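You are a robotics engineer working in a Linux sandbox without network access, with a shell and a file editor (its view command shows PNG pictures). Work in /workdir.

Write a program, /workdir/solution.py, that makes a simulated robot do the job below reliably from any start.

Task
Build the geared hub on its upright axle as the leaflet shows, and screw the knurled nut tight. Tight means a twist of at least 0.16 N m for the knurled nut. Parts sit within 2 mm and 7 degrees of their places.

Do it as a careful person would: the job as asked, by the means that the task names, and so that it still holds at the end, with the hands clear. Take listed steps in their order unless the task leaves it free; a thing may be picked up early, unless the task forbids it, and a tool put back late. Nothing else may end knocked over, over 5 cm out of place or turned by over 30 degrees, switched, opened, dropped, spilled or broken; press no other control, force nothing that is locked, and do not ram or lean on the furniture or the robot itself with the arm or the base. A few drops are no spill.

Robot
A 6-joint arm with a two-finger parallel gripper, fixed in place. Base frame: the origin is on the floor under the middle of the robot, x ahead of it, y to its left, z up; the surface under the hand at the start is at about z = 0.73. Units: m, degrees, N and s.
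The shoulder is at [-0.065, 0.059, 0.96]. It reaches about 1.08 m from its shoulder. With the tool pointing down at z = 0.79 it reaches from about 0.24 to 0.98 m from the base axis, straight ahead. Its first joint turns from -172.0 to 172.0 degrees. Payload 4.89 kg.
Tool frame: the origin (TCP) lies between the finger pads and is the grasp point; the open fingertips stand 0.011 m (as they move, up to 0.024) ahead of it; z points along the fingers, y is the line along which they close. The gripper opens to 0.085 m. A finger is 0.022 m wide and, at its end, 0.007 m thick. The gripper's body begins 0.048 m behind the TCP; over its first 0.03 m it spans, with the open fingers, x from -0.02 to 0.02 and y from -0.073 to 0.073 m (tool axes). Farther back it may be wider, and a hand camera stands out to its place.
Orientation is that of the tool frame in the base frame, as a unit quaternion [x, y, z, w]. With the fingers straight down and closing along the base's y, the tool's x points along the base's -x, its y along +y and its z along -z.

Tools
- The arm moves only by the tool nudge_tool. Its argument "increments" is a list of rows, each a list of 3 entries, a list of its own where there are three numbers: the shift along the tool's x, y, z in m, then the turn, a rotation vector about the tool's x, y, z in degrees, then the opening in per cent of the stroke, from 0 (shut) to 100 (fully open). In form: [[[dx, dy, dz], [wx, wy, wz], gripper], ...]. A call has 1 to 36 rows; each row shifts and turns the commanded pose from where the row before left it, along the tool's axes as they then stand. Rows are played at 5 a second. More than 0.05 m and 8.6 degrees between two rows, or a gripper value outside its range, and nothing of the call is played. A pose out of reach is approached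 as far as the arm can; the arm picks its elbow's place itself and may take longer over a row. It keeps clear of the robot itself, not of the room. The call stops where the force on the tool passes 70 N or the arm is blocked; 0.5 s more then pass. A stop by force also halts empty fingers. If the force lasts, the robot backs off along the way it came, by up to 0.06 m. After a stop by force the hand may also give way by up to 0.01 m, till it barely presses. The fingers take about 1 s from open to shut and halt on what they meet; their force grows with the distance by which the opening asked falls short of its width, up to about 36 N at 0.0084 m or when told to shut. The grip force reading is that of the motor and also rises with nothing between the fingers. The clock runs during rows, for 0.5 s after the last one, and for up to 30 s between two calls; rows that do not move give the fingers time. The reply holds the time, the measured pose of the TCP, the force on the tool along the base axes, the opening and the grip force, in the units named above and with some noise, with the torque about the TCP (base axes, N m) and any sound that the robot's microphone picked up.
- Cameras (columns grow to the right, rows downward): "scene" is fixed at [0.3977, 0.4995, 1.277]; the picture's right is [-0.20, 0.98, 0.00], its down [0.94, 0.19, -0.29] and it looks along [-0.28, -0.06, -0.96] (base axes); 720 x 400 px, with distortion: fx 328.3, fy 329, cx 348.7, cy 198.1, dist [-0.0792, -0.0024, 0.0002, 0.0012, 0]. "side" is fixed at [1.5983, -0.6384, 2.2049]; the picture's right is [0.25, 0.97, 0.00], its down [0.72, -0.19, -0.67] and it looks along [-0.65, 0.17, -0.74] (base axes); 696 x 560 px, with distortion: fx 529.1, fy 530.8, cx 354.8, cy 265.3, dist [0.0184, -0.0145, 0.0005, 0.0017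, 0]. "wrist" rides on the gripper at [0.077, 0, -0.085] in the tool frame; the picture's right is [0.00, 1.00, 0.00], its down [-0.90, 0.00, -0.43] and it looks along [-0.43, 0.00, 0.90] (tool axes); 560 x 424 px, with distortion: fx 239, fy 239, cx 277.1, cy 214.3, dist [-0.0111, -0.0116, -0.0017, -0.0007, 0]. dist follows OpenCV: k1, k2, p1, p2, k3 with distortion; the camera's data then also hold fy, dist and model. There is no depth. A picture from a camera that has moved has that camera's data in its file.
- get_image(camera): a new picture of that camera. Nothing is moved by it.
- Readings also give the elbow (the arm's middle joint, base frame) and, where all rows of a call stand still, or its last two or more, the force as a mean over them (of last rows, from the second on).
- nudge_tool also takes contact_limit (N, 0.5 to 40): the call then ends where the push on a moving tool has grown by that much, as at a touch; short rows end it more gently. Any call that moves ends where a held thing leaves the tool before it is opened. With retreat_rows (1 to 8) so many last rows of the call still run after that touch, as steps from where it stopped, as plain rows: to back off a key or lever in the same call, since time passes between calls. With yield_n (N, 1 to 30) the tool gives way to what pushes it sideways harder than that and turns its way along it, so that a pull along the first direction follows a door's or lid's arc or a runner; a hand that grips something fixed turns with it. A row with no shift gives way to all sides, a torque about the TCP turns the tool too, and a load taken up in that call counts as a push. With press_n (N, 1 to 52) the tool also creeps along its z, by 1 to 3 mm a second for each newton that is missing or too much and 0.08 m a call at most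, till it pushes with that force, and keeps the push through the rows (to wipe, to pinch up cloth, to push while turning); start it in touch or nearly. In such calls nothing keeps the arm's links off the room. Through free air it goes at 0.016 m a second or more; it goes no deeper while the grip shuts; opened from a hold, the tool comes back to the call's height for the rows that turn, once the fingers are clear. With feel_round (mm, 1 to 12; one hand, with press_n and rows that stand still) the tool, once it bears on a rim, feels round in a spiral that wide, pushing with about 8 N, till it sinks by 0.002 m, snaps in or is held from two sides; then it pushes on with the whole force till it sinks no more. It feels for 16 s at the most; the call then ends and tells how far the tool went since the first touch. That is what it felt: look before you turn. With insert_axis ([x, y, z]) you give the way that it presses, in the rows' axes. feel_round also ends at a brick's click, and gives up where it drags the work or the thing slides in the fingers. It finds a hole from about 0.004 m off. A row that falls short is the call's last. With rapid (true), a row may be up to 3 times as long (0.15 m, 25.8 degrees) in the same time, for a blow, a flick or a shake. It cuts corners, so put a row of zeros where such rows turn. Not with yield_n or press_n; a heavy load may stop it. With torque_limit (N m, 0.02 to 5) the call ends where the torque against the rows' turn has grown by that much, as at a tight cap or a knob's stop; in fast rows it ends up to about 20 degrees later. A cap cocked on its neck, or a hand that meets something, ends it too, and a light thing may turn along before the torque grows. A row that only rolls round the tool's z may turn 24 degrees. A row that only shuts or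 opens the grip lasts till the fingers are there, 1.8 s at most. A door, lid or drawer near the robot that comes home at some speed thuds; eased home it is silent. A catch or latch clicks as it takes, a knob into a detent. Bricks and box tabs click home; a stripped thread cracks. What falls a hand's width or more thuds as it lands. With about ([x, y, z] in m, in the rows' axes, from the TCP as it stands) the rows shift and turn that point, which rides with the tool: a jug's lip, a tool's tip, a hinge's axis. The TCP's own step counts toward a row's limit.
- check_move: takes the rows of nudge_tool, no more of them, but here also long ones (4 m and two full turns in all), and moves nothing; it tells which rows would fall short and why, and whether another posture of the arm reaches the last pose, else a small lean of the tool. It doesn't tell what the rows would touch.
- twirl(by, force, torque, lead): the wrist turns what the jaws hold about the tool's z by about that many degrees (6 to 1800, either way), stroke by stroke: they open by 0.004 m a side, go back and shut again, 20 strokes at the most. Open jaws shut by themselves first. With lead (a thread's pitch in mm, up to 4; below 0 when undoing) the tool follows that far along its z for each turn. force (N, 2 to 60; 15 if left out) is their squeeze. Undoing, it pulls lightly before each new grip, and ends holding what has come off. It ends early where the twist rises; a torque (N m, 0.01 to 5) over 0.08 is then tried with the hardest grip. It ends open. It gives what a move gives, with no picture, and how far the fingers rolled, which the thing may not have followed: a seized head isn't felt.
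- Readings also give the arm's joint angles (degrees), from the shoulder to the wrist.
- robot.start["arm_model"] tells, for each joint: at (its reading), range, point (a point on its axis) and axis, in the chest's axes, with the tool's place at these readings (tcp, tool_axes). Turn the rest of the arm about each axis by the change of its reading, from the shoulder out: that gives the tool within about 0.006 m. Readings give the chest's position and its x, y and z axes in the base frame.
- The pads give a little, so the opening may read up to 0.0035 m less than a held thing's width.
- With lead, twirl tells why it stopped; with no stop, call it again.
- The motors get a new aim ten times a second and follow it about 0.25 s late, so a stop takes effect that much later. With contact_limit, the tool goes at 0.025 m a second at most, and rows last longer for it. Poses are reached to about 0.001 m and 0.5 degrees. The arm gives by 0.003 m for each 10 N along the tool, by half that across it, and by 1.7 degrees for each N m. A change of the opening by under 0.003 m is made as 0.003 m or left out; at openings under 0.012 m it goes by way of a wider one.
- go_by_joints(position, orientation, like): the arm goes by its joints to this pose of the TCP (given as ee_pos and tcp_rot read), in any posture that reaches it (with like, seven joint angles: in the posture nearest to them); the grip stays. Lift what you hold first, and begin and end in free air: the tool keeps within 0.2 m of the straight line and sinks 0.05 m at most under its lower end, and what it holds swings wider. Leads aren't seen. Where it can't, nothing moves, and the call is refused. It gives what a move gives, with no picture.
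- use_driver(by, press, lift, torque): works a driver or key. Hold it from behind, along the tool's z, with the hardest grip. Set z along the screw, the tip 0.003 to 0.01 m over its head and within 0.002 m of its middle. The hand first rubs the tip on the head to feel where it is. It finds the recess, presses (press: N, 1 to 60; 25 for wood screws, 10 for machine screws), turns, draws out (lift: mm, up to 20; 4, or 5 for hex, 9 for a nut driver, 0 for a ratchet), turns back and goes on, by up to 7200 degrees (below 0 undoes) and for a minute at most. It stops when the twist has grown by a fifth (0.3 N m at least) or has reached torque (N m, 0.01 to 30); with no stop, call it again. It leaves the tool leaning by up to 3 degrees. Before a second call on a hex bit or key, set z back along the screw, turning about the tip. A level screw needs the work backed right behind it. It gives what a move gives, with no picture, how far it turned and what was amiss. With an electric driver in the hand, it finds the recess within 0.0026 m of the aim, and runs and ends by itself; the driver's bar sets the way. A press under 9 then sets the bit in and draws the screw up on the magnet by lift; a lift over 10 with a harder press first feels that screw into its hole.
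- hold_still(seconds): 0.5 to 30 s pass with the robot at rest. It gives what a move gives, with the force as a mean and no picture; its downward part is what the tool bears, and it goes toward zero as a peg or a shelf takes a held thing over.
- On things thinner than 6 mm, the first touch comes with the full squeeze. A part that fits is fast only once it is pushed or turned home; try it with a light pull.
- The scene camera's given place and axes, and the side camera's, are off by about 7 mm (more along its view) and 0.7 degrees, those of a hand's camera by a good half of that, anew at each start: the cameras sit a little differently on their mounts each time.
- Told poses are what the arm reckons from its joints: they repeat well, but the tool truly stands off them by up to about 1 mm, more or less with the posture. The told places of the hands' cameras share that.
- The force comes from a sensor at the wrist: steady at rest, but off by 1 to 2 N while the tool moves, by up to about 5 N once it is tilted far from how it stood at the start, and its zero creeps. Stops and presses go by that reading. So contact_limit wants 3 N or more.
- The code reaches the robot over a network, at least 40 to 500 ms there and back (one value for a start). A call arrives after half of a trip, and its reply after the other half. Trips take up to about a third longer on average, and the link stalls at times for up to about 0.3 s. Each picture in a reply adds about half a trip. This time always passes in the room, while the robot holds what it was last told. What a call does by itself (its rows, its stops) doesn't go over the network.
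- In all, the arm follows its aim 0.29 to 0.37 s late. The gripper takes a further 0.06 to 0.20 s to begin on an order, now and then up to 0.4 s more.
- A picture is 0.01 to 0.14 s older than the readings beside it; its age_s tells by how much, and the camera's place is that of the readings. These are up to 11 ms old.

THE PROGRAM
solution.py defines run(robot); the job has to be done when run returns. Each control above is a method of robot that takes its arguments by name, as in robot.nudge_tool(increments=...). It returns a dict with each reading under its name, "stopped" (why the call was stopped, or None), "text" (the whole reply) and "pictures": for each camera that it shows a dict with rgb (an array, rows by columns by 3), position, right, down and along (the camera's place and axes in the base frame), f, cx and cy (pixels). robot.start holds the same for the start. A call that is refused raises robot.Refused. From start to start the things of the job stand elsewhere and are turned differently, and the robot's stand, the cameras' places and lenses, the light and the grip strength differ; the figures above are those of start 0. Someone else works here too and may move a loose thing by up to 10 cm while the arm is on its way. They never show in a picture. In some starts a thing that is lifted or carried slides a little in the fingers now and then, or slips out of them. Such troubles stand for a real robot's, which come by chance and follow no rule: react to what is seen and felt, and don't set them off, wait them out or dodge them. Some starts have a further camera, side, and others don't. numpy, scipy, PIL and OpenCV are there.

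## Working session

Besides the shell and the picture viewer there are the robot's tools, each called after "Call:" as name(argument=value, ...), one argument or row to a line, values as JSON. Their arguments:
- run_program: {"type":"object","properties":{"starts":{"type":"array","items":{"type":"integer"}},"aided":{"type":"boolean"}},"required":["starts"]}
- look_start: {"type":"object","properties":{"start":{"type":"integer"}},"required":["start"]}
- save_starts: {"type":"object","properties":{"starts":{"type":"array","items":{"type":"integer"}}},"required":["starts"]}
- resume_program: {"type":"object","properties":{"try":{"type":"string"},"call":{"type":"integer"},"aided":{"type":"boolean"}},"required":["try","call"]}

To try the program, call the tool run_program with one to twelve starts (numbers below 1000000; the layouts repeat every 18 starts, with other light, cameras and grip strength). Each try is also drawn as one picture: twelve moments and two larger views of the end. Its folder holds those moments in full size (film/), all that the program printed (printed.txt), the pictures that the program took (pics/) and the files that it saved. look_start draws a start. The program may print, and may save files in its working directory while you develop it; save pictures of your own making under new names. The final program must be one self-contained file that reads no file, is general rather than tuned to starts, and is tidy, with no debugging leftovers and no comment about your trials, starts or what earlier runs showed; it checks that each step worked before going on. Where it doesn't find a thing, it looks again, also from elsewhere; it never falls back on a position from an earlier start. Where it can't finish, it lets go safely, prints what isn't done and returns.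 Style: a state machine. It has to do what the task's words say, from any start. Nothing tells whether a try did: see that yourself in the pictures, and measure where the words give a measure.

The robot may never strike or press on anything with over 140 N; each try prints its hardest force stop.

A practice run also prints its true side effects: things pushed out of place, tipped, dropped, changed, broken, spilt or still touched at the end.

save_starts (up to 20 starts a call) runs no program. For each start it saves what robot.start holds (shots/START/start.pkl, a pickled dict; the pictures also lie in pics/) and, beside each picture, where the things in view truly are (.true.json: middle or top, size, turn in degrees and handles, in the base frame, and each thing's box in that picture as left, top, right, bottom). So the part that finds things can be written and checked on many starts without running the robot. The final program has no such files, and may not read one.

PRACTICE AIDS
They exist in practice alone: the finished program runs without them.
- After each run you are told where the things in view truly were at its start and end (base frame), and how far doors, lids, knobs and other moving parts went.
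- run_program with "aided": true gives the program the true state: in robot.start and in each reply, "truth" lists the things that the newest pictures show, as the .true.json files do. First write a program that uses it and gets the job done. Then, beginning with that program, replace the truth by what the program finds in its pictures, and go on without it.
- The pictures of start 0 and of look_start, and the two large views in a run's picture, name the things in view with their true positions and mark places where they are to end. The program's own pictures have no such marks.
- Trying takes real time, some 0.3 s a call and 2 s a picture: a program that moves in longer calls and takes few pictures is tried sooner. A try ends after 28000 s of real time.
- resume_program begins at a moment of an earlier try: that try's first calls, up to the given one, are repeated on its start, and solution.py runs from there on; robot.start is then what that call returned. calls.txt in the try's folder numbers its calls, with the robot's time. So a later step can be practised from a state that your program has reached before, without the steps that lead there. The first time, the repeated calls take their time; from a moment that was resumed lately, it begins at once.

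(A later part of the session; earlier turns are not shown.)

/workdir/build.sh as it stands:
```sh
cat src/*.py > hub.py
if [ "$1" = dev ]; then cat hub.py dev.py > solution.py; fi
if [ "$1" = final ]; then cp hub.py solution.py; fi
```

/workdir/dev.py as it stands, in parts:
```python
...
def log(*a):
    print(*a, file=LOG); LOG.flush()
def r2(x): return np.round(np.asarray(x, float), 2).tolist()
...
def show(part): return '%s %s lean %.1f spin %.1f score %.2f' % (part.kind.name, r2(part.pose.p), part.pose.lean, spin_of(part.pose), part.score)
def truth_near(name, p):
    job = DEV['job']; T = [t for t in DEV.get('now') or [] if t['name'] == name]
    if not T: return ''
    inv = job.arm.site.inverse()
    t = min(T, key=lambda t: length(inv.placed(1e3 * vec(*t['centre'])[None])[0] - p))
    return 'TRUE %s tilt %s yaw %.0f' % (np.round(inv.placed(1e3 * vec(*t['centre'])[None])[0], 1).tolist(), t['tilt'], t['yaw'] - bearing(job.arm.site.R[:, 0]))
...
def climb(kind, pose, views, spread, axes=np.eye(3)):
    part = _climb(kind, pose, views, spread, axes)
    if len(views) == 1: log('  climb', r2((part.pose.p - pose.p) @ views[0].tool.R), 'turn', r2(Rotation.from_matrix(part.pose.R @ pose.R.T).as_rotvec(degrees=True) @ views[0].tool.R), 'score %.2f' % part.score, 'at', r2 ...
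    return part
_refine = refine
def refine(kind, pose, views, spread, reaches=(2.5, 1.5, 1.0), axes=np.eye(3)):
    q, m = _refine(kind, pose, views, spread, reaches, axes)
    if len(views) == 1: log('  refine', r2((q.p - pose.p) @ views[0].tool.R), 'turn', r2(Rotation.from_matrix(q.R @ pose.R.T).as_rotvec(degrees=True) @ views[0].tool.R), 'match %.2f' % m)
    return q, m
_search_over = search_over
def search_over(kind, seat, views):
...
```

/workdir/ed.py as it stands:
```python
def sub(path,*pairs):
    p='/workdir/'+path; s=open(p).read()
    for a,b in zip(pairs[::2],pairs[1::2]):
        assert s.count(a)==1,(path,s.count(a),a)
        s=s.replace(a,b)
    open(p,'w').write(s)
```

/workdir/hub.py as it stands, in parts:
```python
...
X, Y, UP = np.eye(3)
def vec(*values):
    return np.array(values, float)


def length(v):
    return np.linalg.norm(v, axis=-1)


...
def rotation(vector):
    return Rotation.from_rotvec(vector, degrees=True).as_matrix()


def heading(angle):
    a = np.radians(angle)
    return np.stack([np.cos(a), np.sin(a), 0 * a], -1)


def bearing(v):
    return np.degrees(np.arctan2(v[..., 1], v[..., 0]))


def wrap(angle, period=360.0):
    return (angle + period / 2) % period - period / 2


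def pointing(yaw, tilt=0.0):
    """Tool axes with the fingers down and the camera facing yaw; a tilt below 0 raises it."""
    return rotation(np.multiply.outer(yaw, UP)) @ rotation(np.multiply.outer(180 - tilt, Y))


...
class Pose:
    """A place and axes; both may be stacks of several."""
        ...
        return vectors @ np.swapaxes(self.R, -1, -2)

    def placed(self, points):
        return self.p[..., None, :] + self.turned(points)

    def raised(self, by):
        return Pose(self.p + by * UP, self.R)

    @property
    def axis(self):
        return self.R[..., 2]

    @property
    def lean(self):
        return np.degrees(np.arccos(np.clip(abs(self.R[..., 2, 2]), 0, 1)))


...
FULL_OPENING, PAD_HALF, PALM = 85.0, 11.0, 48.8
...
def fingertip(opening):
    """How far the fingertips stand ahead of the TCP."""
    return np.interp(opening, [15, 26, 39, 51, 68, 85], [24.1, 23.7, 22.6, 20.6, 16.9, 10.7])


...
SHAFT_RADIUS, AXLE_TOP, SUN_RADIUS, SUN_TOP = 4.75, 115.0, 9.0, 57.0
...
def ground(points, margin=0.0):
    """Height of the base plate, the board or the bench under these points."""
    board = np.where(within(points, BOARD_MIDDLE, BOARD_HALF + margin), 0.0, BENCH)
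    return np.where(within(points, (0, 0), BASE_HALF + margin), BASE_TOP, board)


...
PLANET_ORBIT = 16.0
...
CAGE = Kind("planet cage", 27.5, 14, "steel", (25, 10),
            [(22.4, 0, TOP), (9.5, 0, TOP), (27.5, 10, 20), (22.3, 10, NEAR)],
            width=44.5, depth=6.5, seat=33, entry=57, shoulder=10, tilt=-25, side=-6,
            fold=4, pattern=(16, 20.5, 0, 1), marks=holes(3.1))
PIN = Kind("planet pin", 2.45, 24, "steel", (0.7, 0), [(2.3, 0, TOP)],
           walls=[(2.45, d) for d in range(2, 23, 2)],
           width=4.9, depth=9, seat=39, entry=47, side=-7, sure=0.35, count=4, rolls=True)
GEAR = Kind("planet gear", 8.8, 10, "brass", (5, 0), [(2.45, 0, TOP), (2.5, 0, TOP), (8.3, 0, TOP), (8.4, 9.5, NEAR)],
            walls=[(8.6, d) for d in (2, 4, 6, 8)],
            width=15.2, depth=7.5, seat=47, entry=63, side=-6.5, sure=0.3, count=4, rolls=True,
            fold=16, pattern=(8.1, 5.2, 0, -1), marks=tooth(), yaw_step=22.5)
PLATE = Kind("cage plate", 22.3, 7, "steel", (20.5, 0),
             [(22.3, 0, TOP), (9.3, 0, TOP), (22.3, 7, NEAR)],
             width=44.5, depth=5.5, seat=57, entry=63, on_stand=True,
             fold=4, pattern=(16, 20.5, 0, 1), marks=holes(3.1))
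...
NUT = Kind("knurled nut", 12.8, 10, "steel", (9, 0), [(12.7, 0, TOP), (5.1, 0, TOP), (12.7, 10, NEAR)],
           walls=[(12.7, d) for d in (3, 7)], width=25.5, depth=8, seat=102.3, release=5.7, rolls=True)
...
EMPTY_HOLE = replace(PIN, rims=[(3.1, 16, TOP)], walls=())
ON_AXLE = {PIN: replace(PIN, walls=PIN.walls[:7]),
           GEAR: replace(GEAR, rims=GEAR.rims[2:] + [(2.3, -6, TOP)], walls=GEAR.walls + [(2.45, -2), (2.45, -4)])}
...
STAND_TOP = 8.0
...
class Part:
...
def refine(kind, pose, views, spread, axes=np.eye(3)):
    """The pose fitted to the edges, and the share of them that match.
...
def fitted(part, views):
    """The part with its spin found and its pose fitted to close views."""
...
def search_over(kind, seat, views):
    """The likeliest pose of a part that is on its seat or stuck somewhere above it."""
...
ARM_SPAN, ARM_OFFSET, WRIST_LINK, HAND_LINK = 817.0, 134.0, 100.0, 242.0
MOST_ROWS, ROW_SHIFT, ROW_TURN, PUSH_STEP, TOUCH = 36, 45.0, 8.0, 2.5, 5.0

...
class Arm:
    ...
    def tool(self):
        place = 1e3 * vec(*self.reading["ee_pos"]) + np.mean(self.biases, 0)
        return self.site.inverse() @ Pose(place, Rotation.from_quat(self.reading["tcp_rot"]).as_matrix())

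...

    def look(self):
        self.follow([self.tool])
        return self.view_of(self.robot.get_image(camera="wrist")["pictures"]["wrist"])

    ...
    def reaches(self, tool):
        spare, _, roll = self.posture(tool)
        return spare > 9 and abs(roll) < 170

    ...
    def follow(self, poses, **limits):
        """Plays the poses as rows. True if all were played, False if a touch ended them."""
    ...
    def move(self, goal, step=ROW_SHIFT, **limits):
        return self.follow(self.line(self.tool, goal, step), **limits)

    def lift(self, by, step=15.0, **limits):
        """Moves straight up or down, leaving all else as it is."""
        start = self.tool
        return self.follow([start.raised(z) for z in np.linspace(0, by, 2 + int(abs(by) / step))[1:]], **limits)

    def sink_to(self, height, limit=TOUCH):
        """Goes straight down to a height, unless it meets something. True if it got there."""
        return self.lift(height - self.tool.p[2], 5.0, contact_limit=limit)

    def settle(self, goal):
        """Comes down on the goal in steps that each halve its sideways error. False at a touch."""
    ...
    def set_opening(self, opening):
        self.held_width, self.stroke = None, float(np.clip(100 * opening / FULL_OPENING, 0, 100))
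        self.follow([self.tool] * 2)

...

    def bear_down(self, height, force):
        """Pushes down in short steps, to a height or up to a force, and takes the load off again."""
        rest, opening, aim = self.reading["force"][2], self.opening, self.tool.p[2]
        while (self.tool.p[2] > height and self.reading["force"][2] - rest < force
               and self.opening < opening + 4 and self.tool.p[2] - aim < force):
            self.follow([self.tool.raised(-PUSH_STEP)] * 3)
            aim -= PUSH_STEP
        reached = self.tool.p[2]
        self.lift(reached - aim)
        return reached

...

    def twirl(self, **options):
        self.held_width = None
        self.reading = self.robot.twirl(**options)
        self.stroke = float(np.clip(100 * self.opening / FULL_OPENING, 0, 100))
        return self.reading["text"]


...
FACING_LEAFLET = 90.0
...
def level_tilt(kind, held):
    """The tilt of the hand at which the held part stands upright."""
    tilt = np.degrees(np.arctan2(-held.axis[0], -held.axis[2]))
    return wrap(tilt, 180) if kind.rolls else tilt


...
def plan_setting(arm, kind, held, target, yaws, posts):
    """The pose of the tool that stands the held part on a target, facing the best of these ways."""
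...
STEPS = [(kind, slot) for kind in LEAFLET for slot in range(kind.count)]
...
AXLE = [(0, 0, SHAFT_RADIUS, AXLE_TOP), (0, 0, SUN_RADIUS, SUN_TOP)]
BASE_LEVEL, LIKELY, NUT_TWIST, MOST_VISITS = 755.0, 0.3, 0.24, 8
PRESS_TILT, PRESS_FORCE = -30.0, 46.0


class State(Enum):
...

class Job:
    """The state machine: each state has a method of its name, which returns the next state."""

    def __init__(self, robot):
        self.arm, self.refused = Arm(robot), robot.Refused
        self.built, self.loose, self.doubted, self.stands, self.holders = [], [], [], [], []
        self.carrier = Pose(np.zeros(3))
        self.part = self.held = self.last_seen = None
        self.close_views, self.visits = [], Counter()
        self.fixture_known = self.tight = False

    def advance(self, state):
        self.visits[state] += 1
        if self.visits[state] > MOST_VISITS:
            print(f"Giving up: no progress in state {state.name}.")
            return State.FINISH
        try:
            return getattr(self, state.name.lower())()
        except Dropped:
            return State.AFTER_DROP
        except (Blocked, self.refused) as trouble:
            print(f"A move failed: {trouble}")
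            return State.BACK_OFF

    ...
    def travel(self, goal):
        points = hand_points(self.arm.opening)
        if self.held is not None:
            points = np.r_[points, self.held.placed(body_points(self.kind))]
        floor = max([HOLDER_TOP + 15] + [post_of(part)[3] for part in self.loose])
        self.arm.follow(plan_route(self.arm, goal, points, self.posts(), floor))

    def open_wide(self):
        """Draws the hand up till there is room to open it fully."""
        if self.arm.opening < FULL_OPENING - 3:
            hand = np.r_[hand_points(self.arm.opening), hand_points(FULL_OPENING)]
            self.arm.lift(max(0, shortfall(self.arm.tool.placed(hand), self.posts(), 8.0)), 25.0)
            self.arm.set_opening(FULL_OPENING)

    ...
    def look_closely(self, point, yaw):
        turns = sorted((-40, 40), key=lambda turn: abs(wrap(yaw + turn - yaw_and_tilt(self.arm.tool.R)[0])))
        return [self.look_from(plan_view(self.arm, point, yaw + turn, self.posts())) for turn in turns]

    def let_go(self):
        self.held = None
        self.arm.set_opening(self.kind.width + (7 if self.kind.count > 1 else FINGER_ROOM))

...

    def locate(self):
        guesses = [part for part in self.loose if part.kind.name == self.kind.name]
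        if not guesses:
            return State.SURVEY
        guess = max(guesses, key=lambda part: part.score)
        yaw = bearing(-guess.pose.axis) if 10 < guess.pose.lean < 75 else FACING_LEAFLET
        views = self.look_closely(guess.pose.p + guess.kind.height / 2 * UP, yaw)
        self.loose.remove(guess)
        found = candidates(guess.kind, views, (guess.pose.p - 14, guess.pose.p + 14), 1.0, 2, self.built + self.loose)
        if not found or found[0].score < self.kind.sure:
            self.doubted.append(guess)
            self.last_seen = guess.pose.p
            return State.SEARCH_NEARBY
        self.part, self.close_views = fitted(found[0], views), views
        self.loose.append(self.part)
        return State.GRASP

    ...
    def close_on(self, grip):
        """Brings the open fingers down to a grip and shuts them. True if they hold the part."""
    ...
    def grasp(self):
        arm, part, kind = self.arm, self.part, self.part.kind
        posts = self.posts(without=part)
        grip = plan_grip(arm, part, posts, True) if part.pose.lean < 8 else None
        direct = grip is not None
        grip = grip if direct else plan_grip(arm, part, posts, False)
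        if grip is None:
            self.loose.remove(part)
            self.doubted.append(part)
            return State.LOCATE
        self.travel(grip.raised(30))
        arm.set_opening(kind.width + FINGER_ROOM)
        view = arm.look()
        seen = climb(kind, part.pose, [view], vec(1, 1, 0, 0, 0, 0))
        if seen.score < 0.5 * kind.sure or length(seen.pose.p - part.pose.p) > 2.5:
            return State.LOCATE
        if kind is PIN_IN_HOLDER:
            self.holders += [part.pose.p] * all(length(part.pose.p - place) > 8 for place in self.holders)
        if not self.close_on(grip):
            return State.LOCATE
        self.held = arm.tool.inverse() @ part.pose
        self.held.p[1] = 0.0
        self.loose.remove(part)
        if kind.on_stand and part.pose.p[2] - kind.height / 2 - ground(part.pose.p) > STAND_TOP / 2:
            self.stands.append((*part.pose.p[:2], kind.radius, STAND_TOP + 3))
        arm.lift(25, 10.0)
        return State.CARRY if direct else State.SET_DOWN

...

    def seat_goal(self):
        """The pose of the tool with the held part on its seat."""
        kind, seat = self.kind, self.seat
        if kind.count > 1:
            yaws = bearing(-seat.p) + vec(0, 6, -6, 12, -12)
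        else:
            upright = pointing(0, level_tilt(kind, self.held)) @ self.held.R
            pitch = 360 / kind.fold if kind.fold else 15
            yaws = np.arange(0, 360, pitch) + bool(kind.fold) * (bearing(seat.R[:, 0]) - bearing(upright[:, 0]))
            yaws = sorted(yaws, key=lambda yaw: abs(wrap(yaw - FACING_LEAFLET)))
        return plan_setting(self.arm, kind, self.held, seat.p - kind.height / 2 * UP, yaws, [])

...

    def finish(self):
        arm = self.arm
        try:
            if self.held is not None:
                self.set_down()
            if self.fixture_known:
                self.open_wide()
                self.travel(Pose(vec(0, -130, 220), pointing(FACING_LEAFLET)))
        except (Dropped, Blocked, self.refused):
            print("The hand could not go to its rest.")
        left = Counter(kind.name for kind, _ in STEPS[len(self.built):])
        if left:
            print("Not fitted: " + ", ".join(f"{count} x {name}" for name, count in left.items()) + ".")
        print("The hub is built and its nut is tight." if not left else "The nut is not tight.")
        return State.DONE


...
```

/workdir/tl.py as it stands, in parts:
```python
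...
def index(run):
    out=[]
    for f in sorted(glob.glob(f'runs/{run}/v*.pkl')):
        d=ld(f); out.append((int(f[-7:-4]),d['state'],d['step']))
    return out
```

```bash
cd /workdir && python - <<'E'
from ed import sub
s=open('src/f_arm.py').read()
a=s.index('    def bear_down(self'); b=s.index('    def twirl(self')
s=s[:a]+'''    def bear_down(self, height, most):
        """Pushes down in short steps that give way sideways, to a height or up to a force.

        It ends with the load taken off.
        """
        rest, opening, aim = self.force, self.opening, self.tool.p
        while self.tool.p[2] > height and self.opening < opening + 4:
            load = self.force - rest
            if load[2] > most or self.tool.p[2] - aim[2] > most:
                break
            step = np.r_[np.clip(GIVE * load[:2], -0.8, 0.8), -PUSH_STEP]
            self.follow([Pose(self.tool.p + step, self.tool.R)] * 3)
            aim = aim + step
        self.follow([Pose(2 * self.tool.p - aim, self.tool.R)] * 2)

'''+s[b:]
s=s.replace('''    def look(self):''','''    @property
    def force(self):
        return self.site.R.T @ self.reading["force"]

    def look(self):''')
s=s.replace("MOST_ROWS, ROW_SHIFT, ROW_TURN, PUSH_STEP, TOUCH = 36, 45.0, 8.0, 2.5, 5.0","MOST_ROWS, ROW_SHIFT, ROW_TURN = 36, 45.0, 8.0\nTOUCH, PUSH_STEP, GIVE = 5.0, 2.5, 0.15")
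open('src/f_arm.py','w').write(s)

s=open('src/h_job.py').read()
s=s.replace('''BASE_LEVEL, LIKELY, NUT_TWIST, MOST_VISITS = 755.0, 0.3, 0.24, 8
PRESS_TILT, PRESS_FORCE = -30.0, 46.0
''','''BASE_LEVEL, LIKELY, SEAT_PLAY = 755.0, 0.3, 1.4
FIT_FORCE, PRESS_FORCES, PRESS_TILT, NUT_TWIST = 11.0, (45.0, 56.0), -30.0, 0.24
PECKS = [Pose(size * heading(angle), rotation(twist * UP)) for size, angle, twist in
         ((0, 0, 0), (0, 0, 3), (1, 0, -3), (1, 180, 6), (1, 90, -6), (1, 270, 0), (1.8, 45, 0),
          (1.8, 225, 0), (1.8, 135, 0), (1.8, 315, 0))]
''')
s=s.replace('''class Job:
''','''MOST_VISITS = {State.SURVEY: 4, State.LOCATE: 30, State.SEARCH_NEARBY: 12, State.GRASP: 14}


class Job:
''')
s=s.replace("self.visits[state] > MOST_VISITS:","self.visits[state] > MOST_VISITS.get(state, 8):")
s=s.replace('''        self.close_views, self.visits = [], Counter()
        self.fixture_known = self.tight = False
''','''        self.visits = Counter()
        self.fixture_known = self.on_axle = self.felt_seat = self.missed = self.tight = False
''')
s=s.replace('''        self.part, self.close_views = fitted(found[0], views), views
''','''        self.part = fitted(found[0], views)
''')
s=s.replace('''    def locate(self):
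''','''    def locate(self):
        if self.missed:
            self.track_carrier(self.look_at_seat())
''')
s=s.replace('''    def let_go(self):''','''    def look_at_seat(self):
        seat, self.missed = self.seat, False
        yaw = np.clip(wrap(bearing(-seat.p) - 75) + 75, -50, 200) if self.kind.count > 1 else FACING_LEAFLET
        return self.look_closely(seat.p + self.kind.height / 2 * UP, yaw)

    def track_carrier(self, views):
        """Notes where the cage has turned to, as long as its places show."""
        fitted_so_far = Counter(part.kind for part in self.built)
        if fitted_so_far[CAGE] and not fitted_so_far[PLATE]:
            looks = [ON_AXLE[GEAR] if slot < fitted_so_far[GEAR] else
                     ON_AXLE[PIN] if slot < fitted_so_far[PIN] else EMPTY_HOLE for slot in range(4)]
            spin = carrier_spin(self.carrier, looks, views)
            if abs(spin - bearing(self.carrier.R[:, 0])) > 1.5:
                self.carrier = Pose(self.carrier.p, rotation(spin * UP))

    def let_go(self):''')
s=s.replace('''        if seen.score < 0.5 * kind.sure or length(seen.pose.p - part.pose.p) > 2.5:
            return State.LOCATE
''','''        look_again = State.VERIFY if self.on_axle else State.LOCATE
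        moved = length(seen.pose.p - part.pose.p) > (2.5 if direct else 4.0)
        if not self.on_axle and (moved or seen.score < 0.5 * kind.sure):
            return look_again
''')
s=s.replace('''        if not self.close_on(grip):
            return State.LOCATE
''','''        if not self.close_on(grip):
            return look_again
''')
s=s.replace('''        self.loose.remove(part)
        if kind.on_stand and part.pose.p[2] - kind.height / 2 - ground(part.pose.p) > STAND_TOP / 2:
            self.stands.append((*part.pose.p[:2], kind.radius, STAND_TOP + 3))
''','''        self.loose.remove(part)
        if self.on_axle and kind is NUT:
            return State.TIGHTEN
        rise = part.pose.p[2] - kind.height / 2 - ground(part.pose.p)
        if kind.on_stand and abs(rise - STAND_TOP) < 3:
            self.stands.append((*part.pose.p[:2], kind.radius, STAND_TOP + 3))
        self.on_axle = False
''')
s=s.replace('''            self.loose.remove(part)
            self.doubted.append(part)
            return State.LOCATE
''','''            self.loose.remove(part)
            self.doubted.append(part)
            return State.VERIFY if self.on_axle else State.LOCATE
''')
a=s.index('    def seat_goal(self):'); b=s.index('    def finish(self):')
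s=s[:a]+'''    def tool_for(self, seat):
        """The pose of the tool with the held part on a seat."""
        kind = self.kind
        if kind.count > 1:
            yaws = bearing(-self.seat.p) + vec(0, 6, -6, 12, -12)
        else:
            upright = pointing(0, level_tilt(kind, self.held)) @ self.held.R
            yaws = np.arange(0, 360, 360 / kind.fold if kind.fold else 15)
            yaws = yaws + bool(kind.fold) * (bearing(seat.R[:, 0]) - bearing(upright[:, 0]))
            yaws = sorted(yaws, key=lambda yaw: abs(wrap(yaw - FACING_LEAFLET)))
        return plan_setting(self.arm, kind, self.held, seat.p - kind.height / 2 * UP, yaws, [])

    def carry(self):
        kind = self.kind
        self.travel(self.tool_for(self.seat).raised(AXLE_TOP + 10 - kind.seat))
        slide, score = slide_in_hand(kind, self.held, self.arm.look())
        askew = kind is not PIN and (abs(slide) > 1.8 or score < 0.22)
        return State.SET_DOWN if askew and self.visits[State.CARRY] < 4 else State.INSERT

    def insert(self):
        arm, kind, goal = self.arm, self.kind, self.tool_for(self.seat)
        home, entry = goal.p[2] + kind.release, goal.p[2] + kind.entry - kind.seat
        for peck in PECKS:
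            aim = Pose(self.seat.p + peck.p, peck.R) @ Pose(goal.p - self.seat.p, goal.R)
            if arm.settle(aim.raised(entry + 2 - goal.p[2])):
                arm.sink_to(home - 3)
            if arm.tool.p[2] > entry + 4:
                break
            if kind.press or arm.tool.p[2] > home + SEAT_PLAY:
                arm.bear_down(home - 6 * bool(kind.press), FIT_FORCE)
            self.felt_seat = abs(arm.tool.p[2] - goal.p[2]) < SEAT_PLAY
            if arm.tool.p[2] < max(home + SEAT_PLAY, entry - 3):
                self.on_axle = True
                if kind is NUT:
                    return State.TIGHTEN
                self.let_go()
                return State.PRESS if kind.press else State.VERIFY
        arm.move(goal.raised(AXLE_TOP + 10 - kind.seat), 10.0)
        self.missed = kind in (PIN, GEAR, PLATE)
        return State.SET_DOWN

    def press(self):
        """Flat fingertips start a bearing straight; a tilted hand goes on where the axle is too long."""
        arm, kind = self.arm, self.kind
        force = PRESS_FORCES[self.visits[State.PRESS] > 1]
        for tilt in (0, PRESS_TILT) if kind.tilt else (0,):
            heel = vec(PAD_HALF * np.sign(tilt), 0, fingertip(kind.press))
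            goals = [Pose((kind.seat + kind.height) * UP - axes @ heel, axes)
                     for axes in pointing(FACING_LEAFLET + vec(0, 45, -45, 90, -90), np.full(5, tilt))]
            goal = next((goal for goal in goals if arm.reaches(goal.raised(60))), goals[0])
            lowest = max(goal.p[2] - 2, 0 if tilt else AXLE_TOP - PALM + 3.5)
            arm.move(goal.raised(kind.release + 16), 15.0)
            arm.set_opening(kind.press)
            if arm.settle(goal.raised(kind.release + 4)):
                arm.sink_to(lowest)
            arm.bear_down(lowest, force)
            self.felt_seat = abs(arm.tool.p[2] - goal.p[2]) < SEAT_PLAY
            arm.lift(12)
        return State.VERIFY

    def tighten(self):
        arm, self.held = self.arm, None
        if self.tight:
            arm.twirl(by=-720, lead=-1)
        for _ in range(6):
            self.tight = "rose to the torque" in arm.twirl(by=1800, lead=1, torque=NUT_TWIST)
            if arm.reading["stopped"] or self.tight:
                break
        return State.VERIFY

    def verify(self):
        """Looks whether the part is on its seat. Less proof will do where the hand has felt it there."""
        kind, seat, felt = self.kind, self.seat, self.felt_seat
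        self.loose = [part for part in self.loose if length(part.pose.p[:2]) > PLANET_ORBIT + 4]
        views, self.felt_seat = self.look_at_seat(), False
        part = search_over(kind, seat, views)
        if part.score < (0.2 if felt else kind.sure):
            self.on_axle, self.last_seen = False, seat.p
            return State.SEARCH_NEARBY
        high = kind.count == 1 and part.pose.p[2] - seat.p[2] > SEAT_PLAY + 0.6 * felt
        if high and kind.press:
            return State.PRESS
        if high or (kind is NUT and not self.tight):
            self.part = Part(kind, Pose(part.pose.p, rotation(bearing(part.pose.R[:, 0]) * UP)), part.score)
            self.loose.append(self.part)
            return State.GRASP
        self.built.append(Part(kind, seat))
        if kind is CAGE:
            self.carrier = Pose(part.pose.p, rotation(wrap(bearing(part.pose.R[:, 0]), 90) * UP))
        self.track_carrier(views)
        self.on_axle = False
        self.visits.clear()
        print(f"The {kind.name} is in place.")
        return State.LOCATE if len(self.built) < len(STEPS) else State.FINISH

    # ---- states: trouble and the end

    def after_drop(self):
        print(f"The {self.kind.name} slipped out of the fingers.")
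        self.held, self.last_seen = None, self.arm.tool.p
        self.on_axle, self.felt_seat = length(self.last_seen[:2]) < 45, False
        self.open_wide()
        return State.VERIFY if self.on_axle else State.SEARCH_NEARBY

    def back_off(self):
        self.arm.lift(30)
        if not self.fixture_known:
            return State.FIND_FIXTURE
        if self.held is not None:
            return State.SET_DOWN
        return State.VERIFY if self.on_axle else State.LOCATE

'''+s[b:]
open('src/h_job.py','w').write(s)
sub('dev.py', '''def refine(kind, pose, views, spread, reaches=(2.5, 1.5, 1.0), axes=np.eye(3)):
    q, m = _refine(kind, pose, views, spread, reaches, axes)
    if len(views) == 1: log('  refine', r2((q.p - pose.p) @ views[0].tool.R), 'turn', r2(Rotation.from_matrix(q.R @ pose.R.T).as_rotvec(degrees=True) @ views[0].tool.R), 'match %.2f' % m)
    return q, m
''','''_slide = slide_in_hand
def slide_in_hand(kind, held, view):
    r = _slide(kind, held, view); log('  slide', r2(r), 'at', np.round((view.tool @ held).p, 1).tolist(), truth_near(kind.name, (view.tool @ held).p)); return r
_spin = carrier_spin
def carrier_spin(carrier, looks, views):
    r = _spin(carrier, looks, views); log('  carrier %.1f' % r, truth_near(CAGE.name, vec(0, 0, 40))); return r
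''', "'score %.2f' % part.score, 'at', r2(pose.p), truth_near(kind.name, pose.p))", "'score %.2f' % part.score, truth_near(kind.name, pose.p))", " 'turn', r2(Rotation.from_matrix(part.pose.R @ pose.R.T).as_rotvec(degrees=True) @ views[0].tool.R),", "")
E
grep -n "def settle" -A9 src/f_arm.py; sh build.sh dev; python -c "import solution"; rm -f log.txt; python -m pyflakes hub.py 2>/dev/null
```

```text
125:    def settle(self, goal):
126-        """Comes down on the goal in steps that each halve its sideways error. False at a touch."""
127-        free = self.move(goal.raised(9), 5.0, contact_limit=TOUCH)
128-        for left in (3, 2, 1):
129-            tool, off = self.tool, goal.p - self.tool.p
130-            over = Pose(tool.p + off * [0.5, 0.5, 0] * (length(off[:2]) > 0.25), tool.R)
131-            free = free and self.follow([over.raised(off[2] / left / k) for k in (2, 1)], contact_limit=TOUCH)
132-        return free
133-
134-    def set_opening(self, opening):
```

```bash
cd /workdir && ls && wc -l src/*.py dev.py && cat src/h_job.py
```

```text
build.sh
cal.pkl
cal0.py
cal7.npy
data
det.pkl
dev.py
ed.py
hub.py
leaf.png
leafA.png
leafB.png
lg.sh
lib0.py
lib1.py
m0.png
m1.png
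m2.png
mkres.py
p.out
pA.png
pB.png
pC.png
pics
ref.pkl
runs
shots
show1.py
solution.py
src
start0
t.png
t_cal.py
t_col.py
t_dbg.py
t_det.py
t_det2.py
t_g.py
t_g3.py
t_gear.py
t_gear2.py
t_hough.py
t_prof.py
t_prof2.py
t_ref.py
t_s.py
t_trk.py
t_ver.py
tl.py
util.py
vis0.py
w0.png
w1.png
xA.py
x_pos.py
  131 src/a_geometry.py
  131 src/b_view.py
   89 src/c_fixture.py
  136 src/d_parts.py
  272 src/e_search.py
  163 src/f_arm.py
  147 src/g_plan.py
  406 src/h_job.py
  106 dev.py
 1581 total


# ---------------------------------------------------------------------------- the job

STEPS = [(kind, slot) for kind in LEAFLET for slot in range(kind.count)]
TELLING_ORDER = [SHELL, RED, BLUE, CAGE, RING, PLATE, COVER, NUT, SLEEVE, CLUTCH, GEAR, PIN_IN_HOLDER, PIN]
AXLE = [(0, 0, SHAFT_RADIUS, AXLE_TOP), (0, 0, SUN_RADIUS, SUN_TOP)]
BASE_LEVEL, LIKELY, SEAT_PLAY = 755.0, 0.3, 1.4
FIT_FORCE, PRESS_FORCES, PRESS_TILT, NUT_TWIST = 11.0, (45.0, 56.0), -30.0, 0.24
PECKS = [Pose(size * heading(angle), rotation(twist * UP)) for size, angle, twist in
         ((0, 0, 0), (0, 0, 3), (1, 0, -3), (1, 180, 6), (1, 90, -6), (1, 270, 0), (1.8, 45, 0),
          (1.8, 225, 0), (1.8, 135, 0), (1.8, 315, 0))]


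class State(Enum):
    FIND_FIXTURE = auto()
    CALIBRATE = auto()
    SURVEY = auto()
    SEARCH_NEARBY = auto()
    LOCATE = auto()
    GRASP = auto()
    SET_DOWN = auto()
    CARRY = auto()
    INSERT = auto()
    PRESS = auto()
    TIGHTEN = auto()
    VERIFY = auto()
    AFTER_DROP = auto()
    BACK_OFF = auto()
    FINISH = auto()
    DONE = auto()


MOST_VISITS = {State.SURVEY: 4, State.LOCATE: 30, State.SEARCH_NEARBY: 12, State.GRASP: 14}


class Job:
    """The state machine: each state has a method of its name, which returns the next state."""

    def __init__(self, robot):
        self.arm, self.refused = Arm(robot), robot.Refused
        self.built, self.loose, self.doubted, self.stands, self.holders = [], [], [], [], []
        self.carrier = Pose(np.zeros(3))
        self.part = self.held = self.last_seen = None
        self.visits = Counter()
        self.fixture_known = self.on_axle = self.felt_seat = self.missed = self.tight = False

    def advance(self, state):
        self.visits[state] += 1
        if self.visits[state] > MOST_VISITS.get(state, 8):
            print(f"Giving up: no progress in state {state.name}.")
            return State.FINISH
        try:
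            return getattr(self, state.name.lower())()
        except Dropped:
            return State.AFTER_DROP
        except (Blocked, self.refused) as trouble:
            print(f"A move failed: {trouble}")
            return State.BACK_OFF

    # ---- what is known

    @property
    def kind(self):
        return STEPS[len(self.built)][0]

    @property
    def seat(self):
        kind, slot = STEPS[len(self.built)]
        spin = bearing(self.carrier.R[:, 0])
        place = (kind.seat + kind.height / 2) * UP
        if kind.count > 1:
            place += self.carrier.p * [1, 1, 0] + PLANET_ORBIT * heading(spin + 90 * (slot - 1))
        return Pose(place, rotation((kind.phase + {GEAR: 2, PLATE: 1}.get(kind, 0) * spin) * UP))

    def posts(self, without=None):
        parts = [post_of(part) for part in self.built + self.loose if part is not without]
        holders = [(*place[:2], HOLDER_RADIUS, HOLDER_TOP) for place in self.holders]
        return AXLE + parts + holders + self.stands

    def take_stock(self, kinds, views, area):
        """Adds to the loose parts those of these kinds that are missing and show in the views."""
        for kind in kinds:
            missing = kind.count - sum(part.kind.name == kind.name for part in self.built + self.loose)
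            found = candidates(kind, views, area, 2.0, missing + 2, self.built + self.loose) if missing else []
            for part in found:
                part.score -= 0.1 * sum(overlap(part, other) for other in self.doubted if other.kind is part.kind)
            found.sort(key=lambda part: -part.score)
            self.loose += [part for part in found[:missing] if part.score > LIKELY]

    # ---- moves used by several states

    def travel(self, goal):
        points = hand_points(self.arm.opening)
        if self.held is not None:
            points = np.r_[points, self.held.placed(body_points(self.kind))]
        floor = max([HOLDER_TOP + 15] + [post_of(part)[3] for part in self.loose])
        self.arm.follow(plan_route(self.arm, goal, points, self.posts(), floor))

    def open_wide(self):
        """Draws the hand up till there is room to open it fully."""
        if self.arm.opening < FULL_OPENING - 3:
            hand = np.r_[hand_points(self.arm.opening), hand_points(FULL_OPENING)]
            self.arm.lift(max(0, shortfall(self.arm.tool.placed(hand), self.posts(), 8.0)), 25.0)
            self.arm.set_opening(FULL_OPENING)

    def look_from(self, pose):
        self.open_wide()
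        self.travel(self.arm.within_reach(pose))
        return self.arm.look()

    def look_down(self, x, y, yaw, height):
        axes = pointing(yaw, LOOK_DOWN)
        return self.look_from(Pose(vec(x, y, height) - axes @ CAMERA.p, axes))

    def look_closely(self, point, yaw):
        turns = sorted((-40, 40), key=lambda turn: abs(wrap(yaw + turn - yaw_and_tilt(self.arm.tool.R)[0])))
        return [self.look_from(plan_view(self.arm, point, yaw + turn, self.posts())) for turn in turns]

    def look_at_seat(self):
        seat, self.missed = self.seat, False
        yaw = np.clip(wrap(bearing(-seat.p) - 75) + 75, -50, 200) if self.kind.count > 1 else FACING_LEAFLET
        return self.look_closely(seat.p + self.kind.height / 2 * UP, yaw)

    def track_carrier(self, views):
        """Notes where the cage has turned to, as long as its places show."""
        fitted_so_far = Counter(part.kind for part in self.built)
        if fitted_so_far[CAGE] and not fitted_so_far[PLATE]:
            looks = [ON_AXLE[GEAR] if slot < fitted_so_far[GEAR] else
                     ON_AXLE[PIN] if slot < fitted_so_far[PIN] else EMPTY_HOLE for slot in range(4)]
            spin = carrier_spin(self.carrier, looks, views)
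            if abs(spin - bearing(self.carrier.R[:, 0])) > 1.5:
                self.carrier = Pose(self.carrier.p, rotation(spin * UP))

    def let_go(self):
        self.held = None
        self.arm.set_opening(self.kind.width + (7 if self.kind.count > 1 else FINGER_ROOM))

    # ---- states: finding things

    def find_fixture(self):
        arm, site = self.arm, None
        if self.visits[State.FIND_FIXTURE] == 1:
            site = find_base(arm.first_view, BASE_LEVEL)
        arm.set_opening(FULL_OPENING)
        start = arm.site @ arm.tool
        arm.site = Pose(np.zeros(3))
        for tilt, turn in itertools.product((20, -10), (0, -30, -60, 30, 60)):
            if site is None:
                yaw = bearing(start.p) + turn
                arm.move(Pose(500 * heading(yaw) + (BASE_LEVEL + 315) * UP, pointing(yaw, tilt)))
                site = find_base(arm.look(), BASE_LEVEL)
        if site is None:
            print("The axle's base plate was not found.")
            return State.FINISH
        arm.site = site
        return State.CALIBRATE

    def calibrate(self):
        arm, views = self.arm, []
        for yaw, tilt, height in ((90, 0, 210), (135, -20, 150), (180, 0, 100), (90, 25, 105),
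                                  (0, 0, 100), (-60, 0, 100), (0, -25, 150)):
            arm.move(arm.within_reach(Pose(height * UP, pointing(yaw, tilt))))
            views.append(arm.look())
            if len(views) in (1, 7):
                shift, slip, match = calibrate(views)
                if match < 0.5:
                    arm.move(Pose(250 * UP, pointing(FACING_LEAFLET)))
                    return State.FIND_FIXTURE
                arm.site, arm.mount = arm.site @ shift, arm.mount @ slip
                for view in views:
                    view.tool, view.mount = shift.inverse() @ view.tool, arm.mount
        self.fixture_known = True
        return State.SURVEY

    def survey(self):
        again = (self.visits[State.SURVEY] - 1) % 3
        lines, height = ((-165, 40), (-120, 90), (-200, -30))[again], 268 - 15 * again
        places = list(itertools.product((-20, 140, 295), lines[:1])) + list(itertools.product((295, 140, -20), lines[1:]))
        views = [self.look_down(side * (x + 25 * again), y, 90 + 90 * side, height)
                 for side in (-1, 1) for x, y in places]
        self.loose = []
        self.take_stock(TELLING_ORDER, views, WORK_AREA)
        return State.LOCATE

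    def search_nearby(self):
        x, y, _ = np.clip(self.last_seen, [-380, -170, 0], [420, 110, 0])
        views = [self.look_down(x + 45 * side, min(y + dy, 90), 90 + 40 * side, 235)
                 for side, dy in ((-1, 0), (-1, -70), (1, -70), (1, 40))]
        area = np.clip(self.last_seen[:2] + vec(-150, 150)[:, None], *WORK_AREA)
        self.take_stock([kind for kind in TELLING_ORDER if kind.name == self.kind.name], views, area)
        return State.LOCATE

    def locate(self):
        if self.missed:
            self.track_carrier(self.look_at_seat())
        guesses = [part for part in self.loose if part.kind.name == self.kind.name]
        if not guesses:
            return State.SURVEY
        guess = max(guesses, key=lambda part: part.score)
        yaw = bearing(-guess.pose.axis) if 10 < guess.pose.lean < 75 else FACING_LEAFLET
        views = self.look_closely(guess.pose.p + guess.kind.height / 2 * UP, yaw)
        self.loose.remove(guess)
        found = candidates(guess.kind, views, (guess.pose.p - 14, guess.pose.p + 14), 1.0, 2, self.built + self.loose)
        if not found or found[0].score < self.kind.sure:
            self.doubted.append(guess)
            self.last_seen = guess.pose.p
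            return State.SEARCH_NEARBY
        self.part = fitted(found[0], views)
        self.loose.append(self.part)
        return State.GRASP

    # ---- states: handling the part

    def close_on(self, grip):
        """Brings the open fingers down to a grip and shuts them. True if they hold the part."""
        if self.arm.settle(grip):
            self.arm.grip()
            if abs(self.arm.opening - self.kind.width) < 1.1:
                return True
            self.let_go()
        self.arm.lift(30)
        return False

    def grasp(self):
        arm, part, kind = self.arm, self.part, self.part.kind
        posts = self.posts(without=part)
        grip = plan_grip(arm, part, posts, True) if part.pose.lean < 8 else None
        direct = grip is not None
        grip = grip if direct else plan_grip(arm, part, posts, False)
        if grip is None:
            self.loose.remove(part)
            self.doubted.append(part)
            return State.VERIFY if self.on_axle else State.LOCATE
        self.travel(grip.raised(30))
        arm.set_opening(kind.width + FINGER_ROOM)
        view = arm.look()
        seen = climb(kind, part.pose, [view], vec(1, 1, 0, 0, 0, 0))
        look_again = State.VERIFY if self.on_axle else State.LOCATE
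        moved = length(seen.pose.p - part.pose.p) > (2.5 if direct else 4.0)
        if not self.on_axle and (moved or seen.score < 0.5 * kind.sure):
            return look_again
        if kind is PIN_IN_HOLDER:
            self.holders += [part.pose.p] * all(length(part.pose.p - place) > 8 for place in self.holders)
        if not self.close_on(grip):
            return look_again
        self.held = arm.tool.inverse() @ part.pose
        self.held.p[1] = 0.0
        self.loose.remove(part)
        if self.on_axle and kind is NUT:
            return State.TIGHTEN
        rise = part.pose.p[2] - kind.height / 2 - ground(part.pose.p)
        if kind.on_stand and abs(rise - STAND_TOP) < 3:
            self.stands.append((*part.pose.p[:2], kind.radius, STAND_TOP + 3))
        self.on_axle = False
        arm.lift(25, 10.0)
        return State.CARRY if direct else State.SET_DOWN

    def set_down(self):
        arm, kind, posts = self.arm, self.kind, self.posts()
        pins = [part for part in self.loose if part.kind is PIN_IN_HOLDER]
        empty = [place * [1, 1, 0] for place in self.holders if all(length(place - pin.pose.p) > 8 for pin in pins)]
        spot = empty[0] if kind is PIN and empty else plan_spot(arm, arm.tool.p, posts)
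        yaw = yaw_and_tilt(arm.tool.R)[0]
        goal = plan_setting(arm, kind, self.held, spot, yaw + vec(0, 45, -45, 90, -90, 135, -135, 180), posts)
        self.travel(goal.raised(22))
        arm.settle(goal.raised(11))
        arm.sink_to(goal.p[2] - 3)
        self.let_go()
        self.loose.append(Part(PIN_IN_HOLDER if kind is PIN else kind, Pose(spot + kind.height / 2 * UP), 1.0))
        arm.lift(30)
        return State.LOCATE

    def tool_for(self, seat):
        """The pose of the tool with the held part on a seat."""
        kind = self.kind
        if kind.count > 1:
            yaws = bearing(-self.seat.p) + vec(0, 6, -6, 12, -12)
        else:
            upright = pointing(0, level_tilt(kind, self.held)) @ self.held.R
            yaws = np.arange(0, 360, 360 / kind.fold if kind.fold else 15)
            yaws = yaws + bool(kind.fold) * (bearing(seat.R[:, 0]) - bearing(upright[:, 0]))
            yaws = sorted(yaws, key=lambda yaw: abs(wrap(yaw - FACING_LEAFLET)))
        return plan_setting(self.arm, kind, self.held, seat.p - kind.height / 2 * UP, yaws, [])

    def carry(self):
        kind = self.kind
        self.travel(self.tool_for(self.seat).raised(AXLE_TOP + 10 - kind.seat))
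        slide, score = slide_in_hand(kind, self.held, self.arm.look())
        askew = kind is not PIN and (abs(slide) > 1.8 or score < 0.22)
        return State.SET_DOWN if askew and self.visits[State.CARRY] < 4 else State.INSERT

    def insert(self):
        arm, kind, goal = self.arm, self.kind, self.tool_for(self.seat)
        home, entry = goal.p[2] + kind.release, goal.p[2] + kind.entry - kind.seat
        for peck in PECKS:
            aim = Pose(self.seat.p + peck.p, peck.R) @ Pose(goal.p - self.seat.p, goal.R)
            if arm.settle(aim.raised(entry + 2 - goal.p[2])):
                arm.sink_to(home - 3)
            if arm.tool.p[2] > entry + 4:
                break
            if kind.press or arm.tool.p[2] > home + SEAT_PLAY:
                arm.bear_down(home - 6 * bool(kind.press), FIT_FORCE)
            self.felt_seat = abs(arm.tool.p[2] - goal.p[2]) < SEAT_PLAY
            if arm.tool.p[2] < max(home + SEAT_PLAY, entry - 3):
                self.on_axle = True
                if kind is NUT:
                    return State.TIGHTEN
                self.let_go()
                return State.PRESS if kind.press else State.VERIFY
        arm.move(goal.raised(AXLE_TOP + 10 - kind.seat), 10.0)
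        self.missed = kind in (PIN, GEAR, PLATE)
        return State.SET_DOWN

    def press(self):
        """Flat fingertips start a bearing straight; a tilted hand goes on where the axle is too long."""
        arm, kind = self.arm, self.kind
        force = PRESS_FORCES[self.visits[State.PRESS] > 1]
        for tilt in (0, PRESS_TILT) if kind.tilt else (0,):
            heel = vec(PAD_HALF * np.sign(tilt), 0, fingertip(kind.press))
            goals = [Pose((kind.seat + kind.height) * UP - axes @ heel, axes)
                     for axes in pointing(FACING_LEAFLET + vec(0, 45, -45, 90, -90), np.full(5, tilt))]
            goal = next((goal for goal in goals if arm.reaches(goal.raised(60))), goals[0])
            lowest = max(goal.p[2] - 2, 0 if tilt else AXLE_TOP - PALM + 3.5)
            arm.move(goal.raised(kind.release + 16), 15.0)
            arm.set_opening(kind.press)
            if arm.settle(goal.raised(kind.release + 4)):
                arm.sink_to(lowest)
            arm.bear_down(lowest, force)
            self.felt_seat = abs(arm.tool.p[2] - goal.p[2]) < SEAT_PLAY
            arm.lift(12)
        return State.VERIFY

    def tighten(self):
        arm, self.held = self.arm, None
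        if self.tight:
            arm.twirl(by=-720, lead=-1)
        for _ in range(6):
            self.tight = "rose to the torque" in arm.twirl(by=1800, lead=1, torque=NUT_TWIST)
            if arm.reading["stopped"] or self.tight:
                break
        return State.VERIFY

    def verify(self):
        """Looks whether the part is on its seat. Less proof will do where the hand has felt it there."""
        kind, seat, felt = self.kind, self.seat, self.felt_seat
        self.loose = [part for part in self.loose if length(part.pose.p[:2]) > PLANET_ORBIT + 4]
        views, self.felt_seat = self.look_at_seat(), False
        part = search_over(kind, seat, views)
        if part.score < (0.2 if felt else kind.sure):
            self.on_axle, self.last_seen = False, seat.p
            return State.SEARCH_NEARBY
        high = kind.count == 1 and part.pose.p[2] - seat.p[2] > SEAT_PLAY + 0.6 * felt
        if high and kind.press:
            return State.PRESS
        if high or (kind is NUT and not self.tight):
            self.part = Part(kind, Pose(part.pose.p, rotation(bearing(part.pose.R[:, 0]) * UP)), part.score)
            self.loose.append(self.part)
            return State.GRASP
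        self.built.append(Part(kind, seat))
        if kind is CAGE:
            self.carrier = Pose(part.pose.p, rotation(wrap(bearing(part.pose.R[:, 0]), 90) * UP))
        self.track_carrier(views)
        self.on_axle = False
        self.visits.clear()
        print(f"The {kind.name} is in place.")
        return State.LOCATE if len(self.built) < len(STEPS) else State.FINISH

    # ---- states: trouble and the end

    def after_drop(self):
        print(f"The {self.kind.name} slipped out of the fingers.")
        self.held, self.last_seen = None, self.arm.tool.p
        self.on_axle, self.felt_seat = length(self.last_seen[:2]) < 45, False
        self.open_wide()
        return State.VERIFY if self.on_axle else State.SEARCH_NEARBY

    def back_off(self):
        self.arm.lift(30)
        if not self.fixture_known:
            return State.FIND_FIXTURE
        if self.held is not None:
            return State.SET_DOWN
        return State.VERIFY if self.on_axle else State.LOCATE

    def finish(self):
        arm = self.arm
        try:
            if self.held is not None:
                self.set_down()
            if self.fixture_known:
                self.open_wide()
                self.travel(Pose(vec(0, -130, 220), pointing(FACING_LEAFLET)))
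        except (Dropped, Blocked, self.refused):
            print("The hand could not go to its rest.")
        left = Counter(kind.name for kind, _ in STEPS[len(self.built):])
        if left:
            print("Not fitted: " + ", ".join(f"{count} x {name}" for name, count in left.items()) + ".")
        print("The hub is built and its nut is tight." if not left else "The nut is not tight.")
        return State.DONE


def run(robot):
    job, state = Job(robot), State.FIND_FIXTURE
    while state is not State.DONE:
        state = job.advance(state)
```

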